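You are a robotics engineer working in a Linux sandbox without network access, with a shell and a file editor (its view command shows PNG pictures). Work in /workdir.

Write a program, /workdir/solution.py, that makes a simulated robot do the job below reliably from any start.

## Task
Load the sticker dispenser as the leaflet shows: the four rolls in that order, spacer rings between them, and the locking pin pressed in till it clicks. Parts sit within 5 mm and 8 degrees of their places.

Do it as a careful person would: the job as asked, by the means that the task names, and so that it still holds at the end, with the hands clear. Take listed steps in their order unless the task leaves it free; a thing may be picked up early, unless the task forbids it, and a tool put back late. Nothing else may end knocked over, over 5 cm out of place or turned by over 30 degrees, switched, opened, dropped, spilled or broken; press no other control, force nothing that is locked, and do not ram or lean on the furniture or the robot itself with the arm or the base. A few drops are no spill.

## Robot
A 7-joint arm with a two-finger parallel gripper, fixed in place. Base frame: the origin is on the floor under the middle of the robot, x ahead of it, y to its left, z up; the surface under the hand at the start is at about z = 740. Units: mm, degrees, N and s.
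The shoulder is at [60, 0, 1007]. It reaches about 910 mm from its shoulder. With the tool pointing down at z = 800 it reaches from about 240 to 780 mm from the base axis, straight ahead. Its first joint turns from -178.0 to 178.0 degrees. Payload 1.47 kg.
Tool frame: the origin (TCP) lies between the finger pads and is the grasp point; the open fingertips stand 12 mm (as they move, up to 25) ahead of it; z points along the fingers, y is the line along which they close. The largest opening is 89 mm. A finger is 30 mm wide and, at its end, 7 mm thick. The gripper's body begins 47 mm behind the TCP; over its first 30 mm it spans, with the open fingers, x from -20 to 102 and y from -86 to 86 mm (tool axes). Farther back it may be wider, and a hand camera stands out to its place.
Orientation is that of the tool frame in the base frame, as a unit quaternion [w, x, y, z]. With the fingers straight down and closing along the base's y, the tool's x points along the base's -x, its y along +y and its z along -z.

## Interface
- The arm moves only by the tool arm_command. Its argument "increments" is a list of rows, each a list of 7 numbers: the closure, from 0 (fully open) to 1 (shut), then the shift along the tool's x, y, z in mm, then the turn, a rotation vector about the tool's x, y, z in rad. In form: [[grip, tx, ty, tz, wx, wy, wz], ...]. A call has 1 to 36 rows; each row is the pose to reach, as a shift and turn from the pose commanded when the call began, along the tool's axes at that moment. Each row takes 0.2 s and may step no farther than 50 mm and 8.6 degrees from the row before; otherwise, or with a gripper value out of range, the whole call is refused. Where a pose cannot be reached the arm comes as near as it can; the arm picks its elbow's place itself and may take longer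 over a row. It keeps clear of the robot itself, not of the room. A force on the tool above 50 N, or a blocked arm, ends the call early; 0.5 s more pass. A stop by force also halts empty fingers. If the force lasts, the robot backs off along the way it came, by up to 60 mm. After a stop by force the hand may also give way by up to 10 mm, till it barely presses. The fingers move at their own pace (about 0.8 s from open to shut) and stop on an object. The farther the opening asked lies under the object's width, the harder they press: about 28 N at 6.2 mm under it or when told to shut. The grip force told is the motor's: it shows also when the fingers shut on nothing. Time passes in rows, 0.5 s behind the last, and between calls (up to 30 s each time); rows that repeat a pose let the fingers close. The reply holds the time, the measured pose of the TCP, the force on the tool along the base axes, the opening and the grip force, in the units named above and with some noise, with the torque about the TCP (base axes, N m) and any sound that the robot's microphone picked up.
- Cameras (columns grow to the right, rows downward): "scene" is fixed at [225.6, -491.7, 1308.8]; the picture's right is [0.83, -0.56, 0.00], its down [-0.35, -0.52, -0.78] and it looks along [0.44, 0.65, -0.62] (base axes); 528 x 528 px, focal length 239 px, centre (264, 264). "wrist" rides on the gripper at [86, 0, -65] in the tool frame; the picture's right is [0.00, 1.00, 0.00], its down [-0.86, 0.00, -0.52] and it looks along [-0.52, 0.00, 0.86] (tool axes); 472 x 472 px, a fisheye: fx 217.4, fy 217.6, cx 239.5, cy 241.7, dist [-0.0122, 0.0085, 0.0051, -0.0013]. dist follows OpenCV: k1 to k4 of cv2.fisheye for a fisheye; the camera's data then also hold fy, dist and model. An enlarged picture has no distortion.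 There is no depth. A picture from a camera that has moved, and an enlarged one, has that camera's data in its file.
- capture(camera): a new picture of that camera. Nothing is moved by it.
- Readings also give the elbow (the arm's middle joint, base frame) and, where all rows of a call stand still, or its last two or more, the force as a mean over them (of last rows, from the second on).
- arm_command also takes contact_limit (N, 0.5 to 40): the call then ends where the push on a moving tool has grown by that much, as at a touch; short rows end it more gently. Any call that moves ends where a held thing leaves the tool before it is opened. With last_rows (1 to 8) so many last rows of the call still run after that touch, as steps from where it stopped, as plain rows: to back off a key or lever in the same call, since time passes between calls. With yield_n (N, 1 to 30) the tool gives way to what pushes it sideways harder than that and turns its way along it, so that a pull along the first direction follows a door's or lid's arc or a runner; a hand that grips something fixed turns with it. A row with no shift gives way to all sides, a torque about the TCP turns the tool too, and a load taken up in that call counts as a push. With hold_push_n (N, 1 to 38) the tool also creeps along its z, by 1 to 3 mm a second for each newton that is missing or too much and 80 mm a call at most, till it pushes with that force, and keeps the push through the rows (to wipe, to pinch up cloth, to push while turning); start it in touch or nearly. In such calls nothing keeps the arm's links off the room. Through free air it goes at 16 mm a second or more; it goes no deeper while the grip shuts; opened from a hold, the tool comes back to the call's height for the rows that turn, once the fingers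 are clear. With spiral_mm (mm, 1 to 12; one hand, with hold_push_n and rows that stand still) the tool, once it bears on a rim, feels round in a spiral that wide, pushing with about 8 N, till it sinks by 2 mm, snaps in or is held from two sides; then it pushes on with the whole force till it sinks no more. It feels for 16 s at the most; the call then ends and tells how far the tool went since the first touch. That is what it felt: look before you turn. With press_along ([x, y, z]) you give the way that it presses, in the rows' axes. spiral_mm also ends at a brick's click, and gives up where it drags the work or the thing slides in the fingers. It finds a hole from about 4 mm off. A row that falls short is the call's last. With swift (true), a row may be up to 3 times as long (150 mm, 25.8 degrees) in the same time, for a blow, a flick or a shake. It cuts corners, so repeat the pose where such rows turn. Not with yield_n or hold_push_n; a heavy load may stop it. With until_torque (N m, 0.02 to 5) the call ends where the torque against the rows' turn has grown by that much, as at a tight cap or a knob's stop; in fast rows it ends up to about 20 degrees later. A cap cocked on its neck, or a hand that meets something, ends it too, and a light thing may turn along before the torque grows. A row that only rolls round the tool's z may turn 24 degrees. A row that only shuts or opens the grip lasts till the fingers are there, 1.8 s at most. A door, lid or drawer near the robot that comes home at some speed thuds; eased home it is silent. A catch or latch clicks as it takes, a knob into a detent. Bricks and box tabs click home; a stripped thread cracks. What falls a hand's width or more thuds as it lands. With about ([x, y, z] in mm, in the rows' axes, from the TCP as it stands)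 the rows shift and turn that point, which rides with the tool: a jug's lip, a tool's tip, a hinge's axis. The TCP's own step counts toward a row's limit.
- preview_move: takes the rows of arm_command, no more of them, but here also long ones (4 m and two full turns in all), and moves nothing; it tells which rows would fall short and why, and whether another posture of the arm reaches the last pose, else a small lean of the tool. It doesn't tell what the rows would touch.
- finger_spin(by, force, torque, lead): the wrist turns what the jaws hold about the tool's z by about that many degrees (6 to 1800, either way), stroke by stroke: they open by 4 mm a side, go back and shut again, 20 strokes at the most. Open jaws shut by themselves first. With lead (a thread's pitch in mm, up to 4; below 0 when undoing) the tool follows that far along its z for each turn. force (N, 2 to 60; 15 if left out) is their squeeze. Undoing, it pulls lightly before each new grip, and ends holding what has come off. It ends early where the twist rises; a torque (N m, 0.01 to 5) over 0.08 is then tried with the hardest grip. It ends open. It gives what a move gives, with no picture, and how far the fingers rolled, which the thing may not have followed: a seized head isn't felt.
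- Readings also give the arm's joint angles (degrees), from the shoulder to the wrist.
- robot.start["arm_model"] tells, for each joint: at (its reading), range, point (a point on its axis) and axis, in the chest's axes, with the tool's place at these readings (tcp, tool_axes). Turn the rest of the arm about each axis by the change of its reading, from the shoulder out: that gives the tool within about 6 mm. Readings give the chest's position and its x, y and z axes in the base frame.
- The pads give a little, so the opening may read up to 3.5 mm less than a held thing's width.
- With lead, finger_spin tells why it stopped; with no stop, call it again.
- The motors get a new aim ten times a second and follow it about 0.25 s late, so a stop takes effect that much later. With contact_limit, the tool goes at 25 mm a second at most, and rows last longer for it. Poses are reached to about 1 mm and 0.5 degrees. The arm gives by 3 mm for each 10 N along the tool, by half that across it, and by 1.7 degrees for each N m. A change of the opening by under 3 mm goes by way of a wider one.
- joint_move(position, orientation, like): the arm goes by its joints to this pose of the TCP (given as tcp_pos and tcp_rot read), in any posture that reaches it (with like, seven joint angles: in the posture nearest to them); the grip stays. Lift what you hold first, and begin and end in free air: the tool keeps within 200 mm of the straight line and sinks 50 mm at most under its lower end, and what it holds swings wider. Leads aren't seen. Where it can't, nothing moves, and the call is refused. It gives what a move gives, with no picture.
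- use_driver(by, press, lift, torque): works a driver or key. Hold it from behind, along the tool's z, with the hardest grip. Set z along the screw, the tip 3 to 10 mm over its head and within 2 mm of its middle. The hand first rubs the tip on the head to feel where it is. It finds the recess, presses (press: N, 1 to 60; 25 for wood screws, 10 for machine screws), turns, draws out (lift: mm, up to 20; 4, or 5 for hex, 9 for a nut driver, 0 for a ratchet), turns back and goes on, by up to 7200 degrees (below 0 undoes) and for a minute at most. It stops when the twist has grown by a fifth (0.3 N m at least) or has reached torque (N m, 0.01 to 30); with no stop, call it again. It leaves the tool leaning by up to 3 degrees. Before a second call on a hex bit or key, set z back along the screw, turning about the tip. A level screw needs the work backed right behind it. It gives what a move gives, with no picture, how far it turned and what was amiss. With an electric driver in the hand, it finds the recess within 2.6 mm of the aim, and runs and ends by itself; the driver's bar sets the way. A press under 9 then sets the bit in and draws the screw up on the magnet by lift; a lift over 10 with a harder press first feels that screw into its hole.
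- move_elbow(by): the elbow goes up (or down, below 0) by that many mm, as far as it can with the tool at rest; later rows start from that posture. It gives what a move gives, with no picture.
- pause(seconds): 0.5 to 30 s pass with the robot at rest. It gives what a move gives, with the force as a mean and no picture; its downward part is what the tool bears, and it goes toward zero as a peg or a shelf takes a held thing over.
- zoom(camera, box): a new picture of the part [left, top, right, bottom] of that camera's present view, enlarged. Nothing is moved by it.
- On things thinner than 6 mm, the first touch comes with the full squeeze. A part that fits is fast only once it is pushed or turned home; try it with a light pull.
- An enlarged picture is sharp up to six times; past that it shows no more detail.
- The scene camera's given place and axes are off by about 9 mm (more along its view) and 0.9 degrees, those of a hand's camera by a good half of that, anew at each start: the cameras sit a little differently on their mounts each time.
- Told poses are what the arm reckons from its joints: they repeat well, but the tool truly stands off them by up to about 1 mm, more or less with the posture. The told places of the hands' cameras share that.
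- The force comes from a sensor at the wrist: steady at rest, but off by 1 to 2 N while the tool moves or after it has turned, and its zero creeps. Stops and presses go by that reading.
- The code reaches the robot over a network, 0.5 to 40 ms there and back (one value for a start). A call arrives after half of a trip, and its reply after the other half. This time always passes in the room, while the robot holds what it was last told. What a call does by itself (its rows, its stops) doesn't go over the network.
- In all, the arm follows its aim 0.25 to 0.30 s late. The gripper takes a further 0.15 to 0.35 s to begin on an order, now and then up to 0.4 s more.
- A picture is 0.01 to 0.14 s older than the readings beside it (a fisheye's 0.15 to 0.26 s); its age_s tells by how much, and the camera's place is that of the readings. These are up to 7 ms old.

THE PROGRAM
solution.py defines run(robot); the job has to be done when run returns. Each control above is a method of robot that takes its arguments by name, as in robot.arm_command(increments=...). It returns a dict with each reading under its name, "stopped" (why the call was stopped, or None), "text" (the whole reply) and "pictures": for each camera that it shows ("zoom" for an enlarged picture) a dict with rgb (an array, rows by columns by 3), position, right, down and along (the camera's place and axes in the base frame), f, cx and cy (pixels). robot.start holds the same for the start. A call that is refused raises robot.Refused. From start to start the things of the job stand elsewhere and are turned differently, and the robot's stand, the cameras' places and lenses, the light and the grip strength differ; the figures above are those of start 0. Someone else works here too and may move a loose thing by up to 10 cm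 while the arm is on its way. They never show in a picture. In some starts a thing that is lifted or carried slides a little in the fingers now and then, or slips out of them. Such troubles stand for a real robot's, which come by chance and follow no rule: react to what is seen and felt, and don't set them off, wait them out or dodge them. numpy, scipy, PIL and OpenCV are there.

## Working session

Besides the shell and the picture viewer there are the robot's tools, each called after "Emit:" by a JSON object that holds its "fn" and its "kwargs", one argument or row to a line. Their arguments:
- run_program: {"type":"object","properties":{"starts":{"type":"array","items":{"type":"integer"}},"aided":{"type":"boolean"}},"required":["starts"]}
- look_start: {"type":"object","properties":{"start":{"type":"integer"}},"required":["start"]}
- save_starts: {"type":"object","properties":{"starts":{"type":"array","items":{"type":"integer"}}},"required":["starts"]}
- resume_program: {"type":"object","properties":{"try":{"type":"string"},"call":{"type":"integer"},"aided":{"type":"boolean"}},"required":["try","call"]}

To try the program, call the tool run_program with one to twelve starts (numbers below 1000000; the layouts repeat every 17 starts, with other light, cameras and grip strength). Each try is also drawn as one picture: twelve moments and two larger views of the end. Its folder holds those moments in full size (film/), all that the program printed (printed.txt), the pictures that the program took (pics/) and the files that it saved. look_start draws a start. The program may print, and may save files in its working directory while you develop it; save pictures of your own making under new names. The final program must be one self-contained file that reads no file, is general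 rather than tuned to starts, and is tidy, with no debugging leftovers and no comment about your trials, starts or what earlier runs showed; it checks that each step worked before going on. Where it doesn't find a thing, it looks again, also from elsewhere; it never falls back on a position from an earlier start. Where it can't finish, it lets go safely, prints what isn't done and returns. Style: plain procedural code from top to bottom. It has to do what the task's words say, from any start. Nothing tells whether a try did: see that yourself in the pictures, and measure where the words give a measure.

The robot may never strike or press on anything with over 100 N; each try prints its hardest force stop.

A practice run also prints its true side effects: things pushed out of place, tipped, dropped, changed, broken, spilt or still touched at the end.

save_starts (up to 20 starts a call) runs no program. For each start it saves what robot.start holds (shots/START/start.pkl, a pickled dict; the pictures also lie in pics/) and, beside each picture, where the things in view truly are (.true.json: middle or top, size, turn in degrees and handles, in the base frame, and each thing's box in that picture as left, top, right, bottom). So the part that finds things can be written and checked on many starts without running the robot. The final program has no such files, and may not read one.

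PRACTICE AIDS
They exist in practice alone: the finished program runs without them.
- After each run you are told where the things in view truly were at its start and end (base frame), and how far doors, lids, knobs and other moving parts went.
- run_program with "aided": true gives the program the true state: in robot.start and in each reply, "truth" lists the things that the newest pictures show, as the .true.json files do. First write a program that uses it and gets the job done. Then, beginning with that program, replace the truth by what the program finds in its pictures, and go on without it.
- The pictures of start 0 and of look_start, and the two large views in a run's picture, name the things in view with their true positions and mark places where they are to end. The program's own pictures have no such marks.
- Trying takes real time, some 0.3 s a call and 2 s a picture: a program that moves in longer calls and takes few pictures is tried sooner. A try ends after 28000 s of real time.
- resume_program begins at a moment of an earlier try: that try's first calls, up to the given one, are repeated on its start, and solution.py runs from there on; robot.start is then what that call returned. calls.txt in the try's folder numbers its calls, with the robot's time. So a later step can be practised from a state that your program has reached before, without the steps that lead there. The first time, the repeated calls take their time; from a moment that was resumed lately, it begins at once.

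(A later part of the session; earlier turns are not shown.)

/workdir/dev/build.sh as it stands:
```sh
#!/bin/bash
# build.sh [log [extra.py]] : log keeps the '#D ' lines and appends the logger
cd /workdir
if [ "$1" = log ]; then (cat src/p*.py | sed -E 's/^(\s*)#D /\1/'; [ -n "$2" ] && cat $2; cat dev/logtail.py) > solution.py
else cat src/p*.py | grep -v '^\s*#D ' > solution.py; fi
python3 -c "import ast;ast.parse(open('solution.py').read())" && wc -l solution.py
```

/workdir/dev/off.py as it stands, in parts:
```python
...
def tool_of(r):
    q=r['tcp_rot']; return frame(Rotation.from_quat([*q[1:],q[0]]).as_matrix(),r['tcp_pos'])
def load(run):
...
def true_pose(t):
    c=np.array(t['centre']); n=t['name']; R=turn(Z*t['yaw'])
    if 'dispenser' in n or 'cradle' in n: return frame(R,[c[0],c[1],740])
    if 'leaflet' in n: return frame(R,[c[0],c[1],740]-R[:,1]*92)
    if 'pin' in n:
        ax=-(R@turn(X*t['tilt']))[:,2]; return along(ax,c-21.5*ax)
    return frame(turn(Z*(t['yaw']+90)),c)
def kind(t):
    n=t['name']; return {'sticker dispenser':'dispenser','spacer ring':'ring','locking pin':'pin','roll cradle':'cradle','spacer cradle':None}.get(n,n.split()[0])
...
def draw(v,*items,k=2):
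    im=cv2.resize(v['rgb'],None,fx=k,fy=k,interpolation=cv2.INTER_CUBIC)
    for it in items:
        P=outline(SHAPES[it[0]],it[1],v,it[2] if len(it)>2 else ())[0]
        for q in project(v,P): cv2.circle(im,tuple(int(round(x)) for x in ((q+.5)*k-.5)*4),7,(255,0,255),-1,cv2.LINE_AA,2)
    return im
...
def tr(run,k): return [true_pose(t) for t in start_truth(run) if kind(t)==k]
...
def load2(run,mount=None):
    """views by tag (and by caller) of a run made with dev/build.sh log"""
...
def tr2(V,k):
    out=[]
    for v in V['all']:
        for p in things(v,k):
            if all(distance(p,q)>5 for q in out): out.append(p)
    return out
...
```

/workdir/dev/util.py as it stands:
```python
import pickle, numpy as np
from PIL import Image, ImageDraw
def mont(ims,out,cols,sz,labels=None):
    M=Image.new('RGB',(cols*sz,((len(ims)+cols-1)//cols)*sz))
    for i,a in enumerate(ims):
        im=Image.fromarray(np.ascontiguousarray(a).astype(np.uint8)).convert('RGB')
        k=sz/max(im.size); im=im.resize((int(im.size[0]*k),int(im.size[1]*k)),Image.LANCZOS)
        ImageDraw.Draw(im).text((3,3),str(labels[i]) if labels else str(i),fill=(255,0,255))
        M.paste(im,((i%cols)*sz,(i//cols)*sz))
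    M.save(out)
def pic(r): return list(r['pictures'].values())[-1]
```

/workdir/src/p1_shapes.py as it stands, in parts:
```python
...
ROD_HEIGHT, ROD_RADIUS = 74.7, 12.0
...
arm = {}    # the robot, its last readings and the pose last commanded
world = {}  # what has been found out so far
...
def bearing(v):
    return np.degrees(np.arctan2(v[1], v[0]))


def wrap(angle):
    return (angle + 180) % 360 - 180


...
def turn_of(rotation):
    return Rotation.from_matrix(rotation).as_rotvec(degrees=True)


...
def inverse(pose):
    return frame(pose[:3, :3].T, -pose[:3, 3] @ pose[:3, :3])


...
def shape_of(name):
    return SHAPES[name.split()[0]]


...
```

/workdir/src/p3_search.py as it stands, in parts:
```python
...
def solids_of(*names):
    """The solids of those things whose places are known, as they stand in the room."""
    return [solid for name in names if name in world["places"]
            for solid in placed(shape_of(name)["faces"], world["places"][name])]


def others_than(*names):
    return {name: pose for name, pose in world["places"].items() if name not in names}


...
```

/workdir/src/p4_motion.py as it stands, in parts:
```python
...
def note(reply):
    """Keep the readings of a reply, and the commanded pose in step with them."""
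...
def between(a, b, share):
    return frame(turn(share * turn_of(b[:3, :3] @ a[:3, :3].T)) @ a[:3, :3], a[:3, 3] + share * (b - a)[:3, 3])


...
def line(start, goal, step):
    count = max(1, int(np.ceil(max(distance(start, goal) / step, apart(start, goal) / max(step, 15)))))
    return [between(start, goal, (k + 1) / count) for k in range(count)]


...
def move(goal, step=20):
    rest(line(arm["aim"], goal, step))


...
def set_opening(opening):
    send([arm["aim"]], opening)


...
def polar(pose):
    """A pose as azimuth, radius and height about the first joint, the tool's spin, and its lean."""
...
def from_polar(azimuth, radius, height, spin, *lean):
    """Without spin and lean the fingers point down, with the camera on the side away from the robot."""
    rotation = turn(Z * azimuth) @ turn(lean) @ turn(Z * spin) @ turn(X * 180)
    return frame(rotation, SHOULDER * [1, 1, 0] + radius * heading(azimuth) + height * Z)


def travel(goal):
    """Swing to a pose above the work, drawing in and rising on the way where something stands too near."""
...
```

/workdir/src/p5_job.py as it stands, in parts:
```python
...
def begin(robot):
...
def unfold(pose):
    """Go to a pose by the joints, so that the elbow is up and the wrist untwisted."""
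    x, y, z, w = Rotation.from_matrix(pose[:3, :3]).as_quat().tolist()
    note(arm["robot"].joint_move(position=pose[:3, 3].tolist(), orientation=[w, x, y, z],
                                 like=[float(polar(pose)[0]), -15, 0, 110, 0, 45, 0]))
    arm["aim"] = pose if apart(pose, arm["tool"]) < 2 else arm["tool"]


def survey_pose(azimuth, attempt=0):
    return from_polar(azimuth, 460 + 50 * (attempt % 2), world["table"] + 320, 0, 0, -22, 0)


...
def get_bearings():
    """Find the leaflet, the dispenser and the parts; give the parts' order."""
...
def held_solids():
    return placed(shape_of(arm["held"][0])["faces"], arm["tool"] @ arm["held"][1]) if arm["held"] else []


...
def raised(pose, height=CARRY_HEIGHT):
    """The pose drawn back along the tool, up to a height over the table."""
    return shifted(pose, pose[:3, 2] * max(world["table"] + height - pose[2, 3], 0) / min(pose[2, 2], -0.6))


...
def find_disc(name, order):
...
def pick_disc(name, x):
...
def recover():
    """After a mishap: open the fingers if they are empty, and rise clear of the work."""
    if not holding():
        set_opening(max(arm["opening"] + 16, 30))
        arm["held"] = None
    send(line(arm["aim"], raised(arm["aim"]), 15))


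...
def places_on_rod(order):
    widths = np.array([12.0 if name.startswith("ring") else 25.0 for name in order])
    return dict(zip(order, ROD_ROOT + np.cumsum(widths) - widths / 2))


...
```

View /workdir/runs/014_start37/film.png

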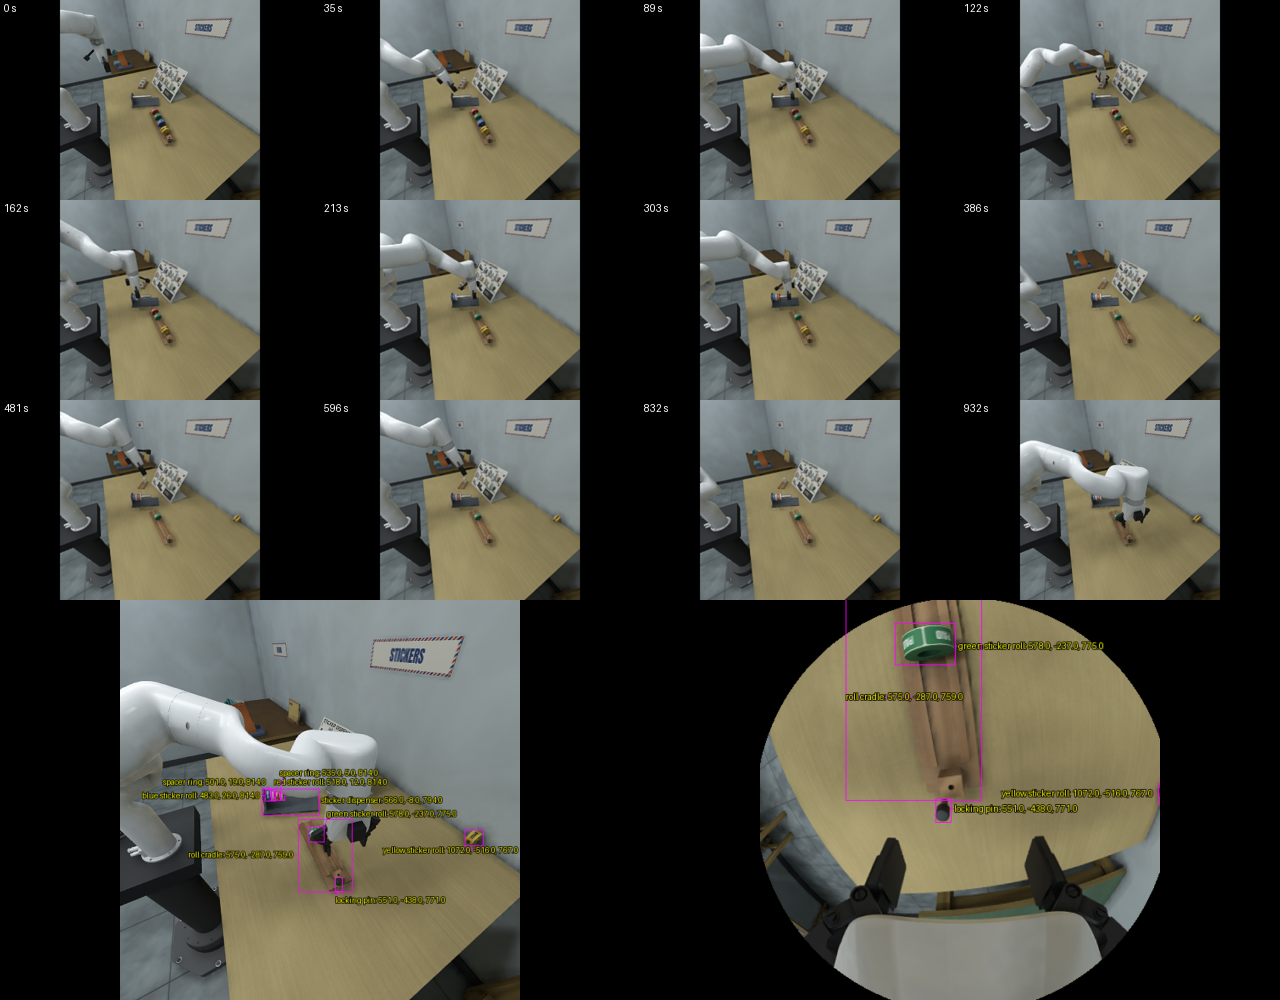

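```bash
cd /workdir && cat > dev/stats.py <<'E'
exec(open('/workdir/dev/off.py').read())
for run in sys.argv[1:]:
    D=pickle.load(open(f'/workdir/runs/{run}/log2.pkl','rb')); L=D['log']; H={'roll':[],'ring':[]}; R=[]; P=[]; A=[]
    for i,e in enumerate(L):
        if 'tcp_pos' not in e or not e.get('truth'): continue
        T=e['truth']; d=[true_pose(t) for t in T if kind(t)=='dispenser']
        if e['stack'][2:4]==['move','thread_disc'] and e['held'] and L[i-1]['call']=='zoom' and L[i-2]['call']=='zoom' and i+1<len(L) and 'slide_on' in L[i+1]['stack']:
            est=tool_of(e)@e['held'][1]; k=e['held'][0].split()[0]; t=min((np.array(t['centre']) for t in T if kind(t)==k),key=lambda c:np.linalg.norm(c-est[:3,3]))
            disp=e['places']['dispenser']; Rm=disp[:3,:3].T
            H['ring' if k=='ring' else 'roll'].append(Rm@(est[:3,3]-t)); R.append(np.r_[Rm@(disp[:3,3]-d[0][:3,3]),wrap(bearing(disp[:,0])-bearing(d[0][:,0]))])
            A.append((inverse(disp)@est)[:3,3]-[0,0,ROD_HEIGHT])
    print(run[4:],'roll',np.mean(H['roll'],0),'ring',np.mean(H['ring'],0),'disp',np.mean(R,0),'aim',np.abs(A).max(0)[1:], 'mount',(inverse(D['told'])@L[-1]['mount'])[:3,3])
E
python3 dev/stats.py $(cd runs; ls -d 014_*); grep -h "slide" runs/014_start{36,38,39,40,41,42}/mylog.txt | grep -v arm_command | cut -c1-60 | awk '{printf "%s %s %s %s %s %s %s | ", $3,$4,$5,$6,$7,$8,""} END{print ""}' | fold -w 200
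```

```text
start35 roll [ 0.64 -0.12 -0.44] ring [ 1.05 -0.16 -0.32] disp [-0.55 -0.54  1.21  0.11] aim [0.85 0.85] mount [-2.12  0.56 -0.35]
start36 roll [ 0.33 -1.41 -0.61] ring [ 0.8  -1.31 -0.74] disp [-0.1  -0.72  0.22 -0.23] aim [0.62 0.41] mount [ 0.51 -0.69 -5.71]
start37 roll [ 1.37 -0.32 -1.51] ring [ 1.46 -0.68 -1.59] disp [ 0.46 -0.64  0.46  0.15] aim [0.36 0.21] mount [ -0.44   0.65 -13.14]
start38 roll [ 1.54 -1.15 -0.11] ring [ 1.77 -0.86 -0.89] disp [ 0.74 -1.52  0.66  0.12] aim [0.4  0.72] mount [ 3.97  2.43 -1.58]
start39 roll [ 0.95  0.09 -0.11] ring [ 1.12  0.16 -0.34] disp [ 0.56 -0.16  1.09  0.38] aim [0.84 0.35] mount [-1.03  0.84  4.73]
start40 roll [ 0.04  0.77 -0.12] ring [ 0.66  0.95 -0.48] disp [-1.18  0.26  1.93 -0.24] aim [0.48 0.56] mount [ 0.49  2.44 -6.19]
start41 roll [-0.27 -0.4   0.28] ring [ 0.3  -0.31  0.32] disp [-0.18  0.08  1.59 -0.02] aim [0.35 0.08] mount [ 0.03 -2.11  6.65]
start42 roll [-1.7  -0.21 -1.65] ring [-0.76  0.48 -0.83] disp [-1.09 -1.09 -0.24 -0.02] aim [0.56 0.38] mount [-0.26 -5.27  3.81]
-88.60 -90.20 [ 0.64 -0.44 0.2  | -69.74 -71.70 [ 0.24 -0.38 0.2  | -51.81 -53.20 [ 1.01 -0.11 0.  | -32.76 -34.70 [ 1.46 -0.57 0.2  | -15.06 -16.20 [2.6 0.13 0. ]  | 4.70 2.30 [ 1.02 -0.21 0.5  | 22.
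48 20.80 [ 1.21 -0.09 0.3  | -88.34 -90.20 [0.7 0.1 0.2] stopped  | -70.20 -71.70 [0.87 0.25 0. ]  | -51.45 -53.20 [ 0.51 0.77 -2.5  | -32.98 -34.70 [2.78 0.48 0.7 ]  | -14.77 -16.20 [0.36 0.21 0.3 ] 
 | 4.01 2.30 [ 0.55 0.26 -0.3  | 22.08 20.80 [1.35 0.38 0.4 ]  | -48.85 -90.20 [-0.5 0.95 -2. ]  | -88.19 -90.20 [ 2.17 0.38 -2.2  | -69.76 -71.70 [ 0.84 -0.71 -0.2  | -51.67 -53.20 [ 2.77 -0.91 0.7  
| -32.59 -34.70 [ 0.41 -0.75 0.5  | -14.90 -16.20 [ 1.46 -0.45 0.5  | 4.96 2.30 [ 0.66 -0.3 1.  | 23.13 20.80 [ 0.78 -0.93 0.4  | -81.60 -90.20 [ 0.61 0.92 -2.2  | -87.91 -90.20 [ 1.5 0.66 -1.9  | 44.
87 -71.70 [ 0.6 1.72 -3.2  | -69.09 -71.70 [ 1.27 1.7 -2.5  | 23.31 -53.20 [-0.69 1.86 -4.6 ]  | -50.82 -53.20 [ 0.81 1.49 -4.5  | 53.12 -34.70 [-0.93 1.64 -2.8 ]  | 40.75 -34.70 [-0.54 -0.16 -1.7 ]  
| 39.01 -34.70 [ 0.29 0.53 -0.9  | -31.65 -34.70 [ 0.69 0.42 -0.7  | 63.83 -16.20 [ 0.68 1.45 -1.8  | -14.41 -16.20 [ 2.6 1.43 -3.  | 50.41 2.30 [-0.32 -0.17 -1. ]  | 46.18 2.30 [-1.46 1.71 -3.3 ]  | 
4.89 2.30 [2.87 0.03 0.4 ]  | 38.74 20.80 [-0.16 1.8 -4.9 ]  | 23.87 20.80 [ 1.46 0.8 -4.3  | -88.61 -90.20 [ 2.59 -2. -1.2  | -69.75 -71.70 [ 0.78 -0.34 -0.9  | -51.57 -53.20 [ 0.08 -1.04 -2.2  | -32
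.74 -34.70 [ 1.16 0.34 -0.2  | -14.81 -16.20 [ 2.43 -0.46 -0.2  | 18.87 2.30 [-0.36 -1.85 -0.4 ]  | 4.21 2.30 [ 2.22 -1.61 0.3  | 22.88 20.80 [ 0.75 0.29 -0.8  | -87.09 -87.20 [-0.41 -0.8 0.9 ]  | 17.
09 -71.70 [-0.94 -0.75 -0.4 ]  | -70.16 -71.70 [ 1.65 -1.4 0.3  | 64.46 -53.20 [-0.85 -0.35 0.2 ]  | 47.91 -53.20 [-1.26 -0.71 -1.7 ]  | -52.03 -53.20 [-0.81 -0.71 -0.2 ]  | -33.74 -34.70 [-0.49 0.36 
0.3 ]  | -16.07 -16.20 [ 0.48 -1.48 1.  | 4.09 2.30 [ 0.26 -1.25 0.4  | 
```

```bash
cd /workdir && cat > /tmp/a.py <<'E'
exec(open('/workdir/dev/off.py').read())
ims=[]
for run,ns in ('014_start42',(191,193,194)),('014_start35',(70,72,73)):
    V=load2(run)
    for v in V['all']:
        if v['n'] in ns:
            e=v['e']; world['mount']=e['mount']; world['places']=e['places']; arm.update(held=e['held'],tool=v['tool'])
            h=e['held'][0].split()[0]
            ims.append(draw(v,('dispenser',e['places']['dispenser'],held_solids()+solids_of(*others_than('dispenser'))),(h,v['tool']@e['held'][1])))
mont(ims,'/tmp/m.png',3,500)
E
python3 /tmp/a.py
```

```text
(no output)
```

View /tmp/m.png

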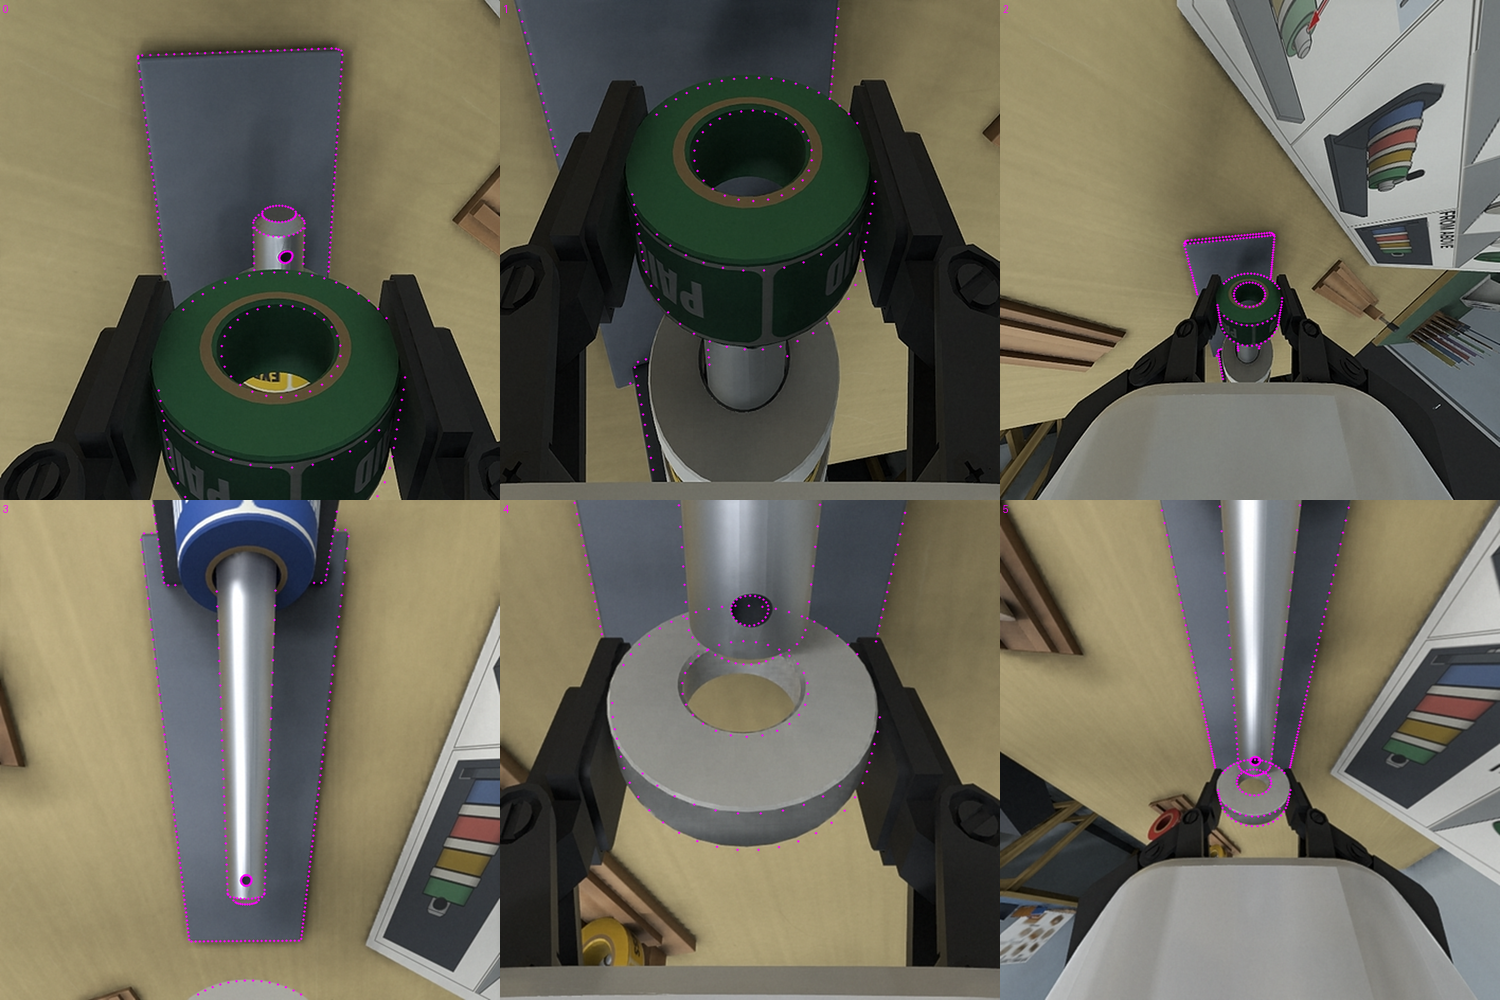

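```bash
cd /workdir && cat > dev/drop.py <<'E'


def run(robot):
    begin(robot); unfold(survey_pose(-80 if polar(arm["aim"])[0] < -20 else 40)); order=get_bearings()
    k=int(abs(robot.start['tcp_pos'][0]*10+robot.start['joint angles'][3]*10))%3
    for i,(name,x) in enumerate(places_on_rod(order).items()):
        try: find_disc(name,order); pick_disc(name,x)
        except Trouble as t: print(t); recover(); continue
        h=(22,50,90)[(i+k)%3]; r=shape_of(name)['radius']; mode=('cradle','move','move')[(i//3+i)%3]
        if mode=='cradle':
            g=arm['aim'].copy(); g[2,3]=740+h+r+5; move(g); set_opening(88); at=arm['tool'][:3,3]
        else:
            p=polar(arm['aim']); a=p.copy(); a[1]=330; a[0]=np.clip(a[0],-40,25)-15+5*i; travel(from_polar(*a)); a[2]=740+h+r+5; move(from_polar(*a)); b=a.copy(); b[1]+=70; b[0]+=10
            way=line(arm['aim'],from_polar(*b),20); steps=[inverse(arm['aim'])@q for q in way+way[-1:]*2]
            note(arm['robot'].arm_command(increments=[[0.0,*s[:3,3].tolist(),*np.radians(turn_of(s[:3,:3])).tolist()] for s in steps])); arm['aim']=arm['tool']; arm['grip']=0.; at=between(way[0],way[-1],.3)[:3,3]
        arm['held']=None; out=[]
        for dt in (0.5,6):
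            arm['robot'].pause(seconds=dt); T=arm['robot'].capture(camera='scene')['truth']+arm['robot'].capture(camera='wrist')['truth']
            c=[t for t in T if name.split()[0] in t['name']]; prev=world.setdefault('prev',[])
            c=[t for t in c if all(np.linalg.norm(np.array(t['centre'])-q)>8 for q in prev+[p[:3,3] for p in world['places'].values()])]
            out+=[[(int(np.linalg.norm((np.array(t['centre'])-at)[:2])),t['centre'][2],t.get('tilt')) for t in c[:1]]]
        prev+=[np.array(t['centre']) for t in c]; print(name,mode,h,out); move(raised(arm['aim'])); world['loaded'][name]=x
E
dev/build.sh log dev/drop.py
```

```text
1229 solution.py
```

Emit:
{"fn": "run_program", "kwargs": {
  "starts": [51,53,55,56],
  "aided": true
}}

```text
start 51: the program ran to its end; ended at 294 s after 186 calls; force stops 0; side effects: none; picture: runs/015_start51/film.png
truly, at the start (base frame, mm): sticker dispenser middle [555.0, 69.0, 794.0], turned -112.0 degrees; blue sticker roll middle [442.0, -248.0, 775.0], turned -179.0 degrees; spacer ring middle [559.0, 405.0, 777.0], turned 27.0 degrees; red sticker roll middle [441.0, -128.0, 775.0], turned -179.0 degrees; spacer ring middle [584.0, 356.0, 777.0], turned 27.0 degrees; yellow sticker roll middle [443.0, -308.0, 775.0], turned -179.0 degrees; spacer ring middle [609.0, 307.0, 777.0], turned 27.0 degrees; green sticker roll middle [442.0, -188.0, 775.0], turned -179.0 degrees; locking pin middle [443.0, -365.0, 782.0], turned -89.0 degrees; roll cradle middle [442.0, -238.0, 759.0], turned -89.0 degrees
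truly, at the end (base frame, mm): sticker dispenser middle [555.0, 69.0, 794.0], turned -112.0 degrees; blue sticker roll middle [462.0, -245.0, 775.0], turned -8.0 degrees; spacer ring middle [562.0, 398.0, 778.0], turned 150.0 degrees; red sticker roll middle [275.0, -60.0, 767.0], turned 162.0 degrees; spacer ring middle [635.0, 253.0, 769.0], turned 21.0 degrees; yellow sticker roll middle [388.0, -177.0, 767.0], turned -180.0 degrees; spacer ring middle [428.0, 106.0, 769.0], turned -165.0 degrees; green sticker roll middle [400.0, 2.0, 752.0], turned -73.0 degrees; locking pin middle [447.0, -365.0, 782.0], turned -97.0 degrees; roll cradle middle [463.0, -239.0, 759.0], turned -97.0 degrees; spacer cradle middle [583.0, 355.0, 747.0], turned -63.0 degrees; leaflet middle [843.0, 135.0, 873.0], turned -82.0 degrees
a move ended early (stopped in row 8: the held thing left the tool; the commanded pose is now the measured one)
ring 1 move 90 [[(34, 769.0, 90)], [(34, 769.0, 90)]]
red move 22 [[(28, 774.0, 98)], [(28, 774.0, 98)]]
ring 2 move 50 [[(239, 769.0, 90)], [(273, 769.0, 90)]]
yellow move 90 [[(14, 767.0, 90)], [(14, 767.0, 90)]]
ring 3 cradle 22 [[(15, 778.0, 97)], [(15, 778.0, 97)]]
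green move 50 [[(30, 752.0, 0)], [(30, 752.0, 0)]]

start 53: the program ran to its end; ended at 282 s after 174 calls; force stops 0; side effects: sd spacer1 on the floor; picture: runs/015_start53/film.png
truly, at the start (base frame, mm): sticker dispenser middle [521.0, 153.0, 794.0], turned 175.0 degrees; blue sticker roll middle [525.0, -197.0, 775.0], turned -162.0 degrees; spacer ring middle [416.0, 393.0, 777.0], turned 1.0 degrees; red sticker roll middle [487.0, -83.0, 775.0], turned -162.0 degrees; spacer ring middle [417.0, 338.0, 777.0], turned 1.0 degrees; yellow sticker roll middle [543.0, -254.0, 775.0], turned -162.0 degrees; spacer ring middle [418.0, 283.0, 777.0], turned 1.0 degrees; green sticker roll middle [506.0, -140.0, 775.0], turned -162.0 degrees; locking pin middle [561.0, -308.0, 782.0], turned -72.0 degrees; spacer cradle middle [417.0, 338.0, 747.0], turned -89.0 degrees; roll cradle middle [521.0, -188.0, 759.0], turned -72.0 degrees
truly, at the end (base frame, mm): sticker dispenser middle [530.0, 168.0, 794.0], turned 168.0 degrees; blue sticker roll middle [547.0, -195.0, 775.0], turned -170.0 degrees; red sticker roll middle [527.0, -65.0, 775.0], turned 8.0 degrees; yellow sticker roll middle [436.0, -94.0, 767.0], turned -155.0 degrees; spacer ring middle [350.0, 180.0, 746.0], turned 165.0 degrees; green sticker roll middle [434.0, -23.0, 752.0], turned 99.0 degrees; locking pin middle [565.0, -303.0, 782.0], turned -81.0 degrees; spacer cradle middle [419.0, 338.0, 747.0], turned -89.0 degrees; roll cradle middle [545.0, -178.0, 759.0], turned -81.0 degrees; leaflet middle [862.0, 155.0, 873.0], turned -94.0 degrees
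blue cradle 90 [[(12, 775.0, 90)], [(12, 775.0, 90)]]
ring 1 move 22 [[(6, 755.0, 18)], [(7, 755.0, 18)]]
a move ended early (out of reach)
ring 2 move 90 [[(318, 6.0, 180)], [(318, 6.0, 180)]]
yellow move 22 [[(35, 767.0, 90)], [(35, 767.0, 90)]]
ring 3 cradle 50 [[(423, 769.0, 90)], [(626, 769.0, 90)]]
green move 90 [[(59, 752.0, 180)], [(59, 752.0, 180)]]

start 55: the program ran to its end; ended at 74 s after 40 calls; force stops 0; side effects: sd blue is still touched; sd blue does not stay where it was left; picture: runs/015_start55/film.png
truly, at the start (base frame, mm): sticker dispenser middle [563.0, 183.0, 794.0], turned 164.0 degrees; blue sticker roll middle [632.0, -198.0, 775.0], turned -173.0 degrees; spacer ring middle [571.0, 451.0, 777.0], turned -3.0 degrees; red sticker roll middle [617.0, -79.0, 775.0], turned -173.0 degrees; spacer ring middle [568.0, 396.0, 777.0], turned -3.0 degrees; yellow sticker roll middle [640.0, -258.0, 775.0], turned -173.0 degrees; spacer ring middle [565.0, 341.0, 777.0], turned -3.0 degrees; green sticker roll middle [625.0, -139.0, 775.0], turned -173.0 degrees; locking pin middle [646.0, -315.0, 782.0], turned -83.0 degrees
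truly, at the end (base frame, mm): sticker dispenser middle [563.0, 183.0, 794.0], turned 164.0 degrees; blue sticker roll middle [637.0, -194.0, 777.0], turned -173.0 degrees; red sticker roll middle [618.0, -79.0, 775.0], turned -173.0 degrees; yellow sticker roll middle [640.0, -258.0, 775.0], turned -173.0 degrees; green sticker roll middle [625.0, -139.0, 775.0], turned -173.0 degrees; locking pin middle [647.0, -315.0, 782.0], turned -83.0 degrees; roll cradle middle [631.0, -189.0, 759.0], turned -83.0 degrees; leaflet middle [862.0, 118.0, 873.0], turned -79.0 degrees
Traceback (most recent call last):
  File "solution.py", line 1225, in run
    try: _run(_Proxy(robot))
         ~~~~^^^^^^^^^^^^^^^
  File "solution.py", line 1188, in run
    g=arm['aim'].copy(); g[2,3]=740+h+r+5; move(g); set_opening(88); at=arm['tool'][:3,3]
                                           ~~~~^^^
  File "solution.py", line 685, in move
    rest(line(arm["aim"], goal, step))
    ~~~~^^^^^^^^^^^^^^^^^^^^^^^^^^^^^^
  File "solution.py", line 681, in rest
    raise Trouble(f"a move ended early ({stopped})")
<run_path>.Trouble: a move ended early (out of reach)

start 56: the program ran to its end; ended at 229 s after 137 calls; force stops 0; side effects: sd spacer1 on the floor; picture: runs/015_start56/film.png
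truly, at the start (base frame, mm): sticker dispenser middle [632.0, -341.0, 794.0], turned -140.0 degrees; blue sticker roll middle [337.0, -567.0, 775.0], turned 154.0 degrees; spacer ring middle [693.0, -102.0, 777.0], turned -46.0 degrees; red sticker roll middle [389.0, -459.0, 775.0], turned 154.0 degrees; spacer ring middle [654.0, -140.0, 777.0], turned -46.0 degrees; yellow sticker roll middle [311.0, -621.0, 775.0], turned 154.0 degrees; spacer ring middle [615.0, -179.0, 777.0], turned -46.0 degrees; green sticker roll middle [363.0, -513.0, 775.0], turned 154.0 degrees; locking pin middle [286.0, -673.0, 782.0], turned -116.0 degrees; roll cradle middle [341.0, -558.0, 759.0], turned -116.0 degrees
truly, at the end (base frame, mm): sticker dispenser middle [632.0, -341.0, 794.0], turned -140.0 degrees; blue sticker roll middle [338.0, -565.0, 775.0], turned 154.0 degrees; spacer ring middle [694.0, -102.0, 777.0], turned -47.0 degrees; red sticker roll middle [386.0, -253.0, 767.0], turned 166.0 degrees; yellow sticker roll middle [368.0, -347.0, 752.0], turned 64.0 degrees; spacer ring middle [330.0, -166.0, 746.0], turned 17.0 degrees; green sticker roll middle [363.0, -513.0, 775.0], turned 154.0 degrees; locking pin middle [286.0, -673.0, 782.0], turned -116.0 degrees; spacer cradle middle [655.0, -140.0, 747.0], turned -135.0 degrees; roll cradle middle [341.0, -558.0, 759.0], turned -116.0 degrees
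blue cradle 22 [[(4, 775.0, 90)], [(4, 775.0, 90)]]
ring 1 move 50 [[(70, 746.0, 180)], [(70, 746.0, 180)]]
red move 90 [[(55, 767.0, 90)], [(55, 767.0, 90)]]
ring 2 move 22 [[(651, 29.0, 90)], [(622, 29.0, 90)]]
[0]=np.clip(a[0],-40,25)-15+5*i; travel(from_polar(*a)); a[2]=740+h+r+5; move(from_polar(*a)); b=a.copy(); b[1]+=70; b[0]+=10
                                                                                 ~~~~~~^^^^^^^^^^^^^^^^
  File "solution.py", line 757, in travel
    rest(max(ways, key=lambda entry: entry[0])[1])
    ~~~~^^^^^^^^^^^^^^^^^^^^^^^^^^^^^^^^^^^^^^^^^^
  File "solution.py", line 681, in rest
    raise Trouble(f"a move ended early ({stopped})")
<run_path>.Trouble: a move ended early (stopped in row 17: the held thing left the tool; the commanded pose is now the measured one)
```

```bash
cd /workdir && cat > dev/tr.py <<'E'
import pickle,sys,numpy as np
D=pickle.load(open(f'/workdir/runs/{sys.argv[1]}/log2.pkl','rb')); a,b=int(sys.argv[2]),int(sys.argv[3]); names=sys.argv[4:]
for e in D['log']:
    if a<=e['n']<=b and 'tcp_pos' in e:
        y=[(t['name'][:6],*[int(c) for c in t['centre']],int(t['yaw']),t.get('tilt')) for t in e.get('truth') or [] if any(n in t['name'] for n in names)]
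        print(e['n'],'<'.join(e['stack'][1:3]),len(e['kw'].get('increments',[])),e['time'],e['tcp_pos'],e['wrist_force'],e['grip_width'],e['grip_force'],e.get('heard') or '',(e['stopped'] or '')[:40],*y)
E
n=$(grep -m1 "left the" runs/015_start51/mylog.txt | sed -E 's/^\[([0-9]+).*/\1/'); python3 dev/tr.py 015_start51 $((n-3)) $((n+1)) blue "roll cradle"; echo; python3 dev/tr.py 015_start55 37 40 blue "roll cradle"; echo; n=$(grep -m1 "left the" runs/015_start56/mylog.txt | sed -E 's/^\[([0-9]+).*/\1/'); python3 dev/tr.py 015_start56 $((n-2)) $((n+1)) yellow; echo; python3 - <<'E'
import pickle,numpy as np
D=pickle.load(open('/workdir/runs/015_start53/log2.pkl','rb')); last={}
for e in D['log']:
    for t in e.get('truth') or []:
        if 'cradle' in t['name'] or 'disp' in t['name']:
            c=np.array(t['centre'])
            if t['name'] in last and np.linalg.norm(c-last[t['name']])>2: print(e['n'],e['stack'][1:4],t['name'],c-last[t['name']],e.get('tcp_pos'),e.get('wrist_force'),e.get('grip_width'))
            last[t['name']]=c
E
```

```text
36 feel<pick_disc 11 65.0 [441.7, -244.1, 779.0] [-0.1, 0.1, 0.0] 72.1 0.1   ('blue s', 442, -248, 775, -179, 90) ('roll c', 442, -238, 759, -89, 0)
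38 set_opening<pick_disc 1 67.0 [441.7, -244.1, 779.3] [-0.2, 0.2, 0.0] 53.5 28.0   ('blue s', 443, -248, 775, 180, 90) ('roll c', 442, -238, 759, -89, 0)
39 rest<pick_disc 10 69.0 [443.8, -243.8, 866.8] [0.8, -0.1, 2.4] 0.0 22.2  stopped in row 8: the held thing left th ('blue s', 442, -244, 775, 0, 90) ('roll c', 442, -238, 759, -89, 0)
40 set_opening<recover 1 70.1 [442.1, -242.3, 864.0] [0.0, 0.3, 0.1] 30.1 0.1   ('blue s', 442, -244, 775, 0, 90) ('roll c', 442, -238, 759, -89, 0)

38 set_opening<pick_disc 1 69.3 [631.5, -194.0, 778.9] [-0.1, -0.1, -0.1] 53.8 27.2   ('blue s', 632, -198, 775, -172, 90) ('roll c', 631, -188, 759, -83, 0)
39 rest<pick_disc 10 71.9 [630.9, -191.5, 899.6] [0.1, -0.1, -0.5] 53.8 28.6   ('blue s', 632, -196, 890, -124, 88) ('roll c', 631, -188, 759, -83, 0)
40 rest<move 8 74.0 [639.1, -192.7, 827.6] [-10.7, 4.6, 45.6] 0.0 21.9 thud  ('blue s', 637, -194, 777, -173, 90) ('roll c', 631, -189, 759, -83, 0)

135 set_opening<pick_disc 1 222.2 [313.4, -617.4, 780.0] [-0.2, 0.2, -0.1] 53.5 23.9   ('yellow', 312, -621, 775, -104, 90)
136 rest<pick_disc 10 224.8 [314.0, -615.6, 900.2] [0.0, 0.0, -0.4] 53.5 23.9   ('yellow', 312, -620, 895, -104, 90)
137 rest<travel 18 228.7 [333.3, -195.4, 899.5] [-0.8, 0.5, -0.2] 0.0 13.8 thud stopped in row 17: the held thing left t ('yellow', 368, -347, 752, 64, 180)

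67 [] sticker dispenser [ 9. 14.  0.] [420.0, 166.8, 794.5] [-5.4, -5.5, 1.0] 88.4
117 [] roll cradle [23. 10.  0.] [451.6, -84.5, 794.1] [0.0, -0.2, -0.5] 88.8
```

```bash
cd /workdir
cat > /tmp/a.py <<'E'
exec(open('/workdir/dev/off.py').read())
ims=[]
for run in ('014_start35','014_start41','014_start36'):
    V=load2(run); ims+=[v['rgb'] for v in V['pin']]+[V['over'][0]['rgb']]
    print(tr2(V,'pin')[-1][:3,[0,3]].T)
print([t for t in V['all'][1]['truth']+V['all'][3]['truth']+V['all'][4]['truth'] if 'cradle' in t['name'] or 'pin' in t['name']][-3:])
mont(ims,'/tmp/m.png',4,400)
E
python3 /tmp/a.py
```

```text
[[   0.97    0.22    0.05]
 [  59.08 -606.83  756.87]]
[[   0.72   -0.68   -0.14]
 [ 583.43 -267.48  762.99]]
[[  -0.    -0.    -1. ]
 [ 561.  -308.   803.5]]
[{'name': 'locking pin', 'centre': [561.0, -308.0, 782.0], 'size': [18.0, 18.0, 63.0], 'yaw': -72.0, 'tilt': 0, 'foot_top_z': [751.0, 814.0]}, {'name': 'roll cradle', 'centre': [521.0, -188.0, 759.0], 'size': [290.0, 80.0, 38.0], 'yaw': -72.0, 'tilt': 0, 'foot_top_z': [740.0, 778.0]}, {'name': 'locking pin', 'centre': [561.0, -308.0, 782.0], 'size': [18.0, 18.0, 63.0], 'yaw': -72.0, 'tilt': 0, 'foot_top_z': [751.0, 814.0]}]
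```

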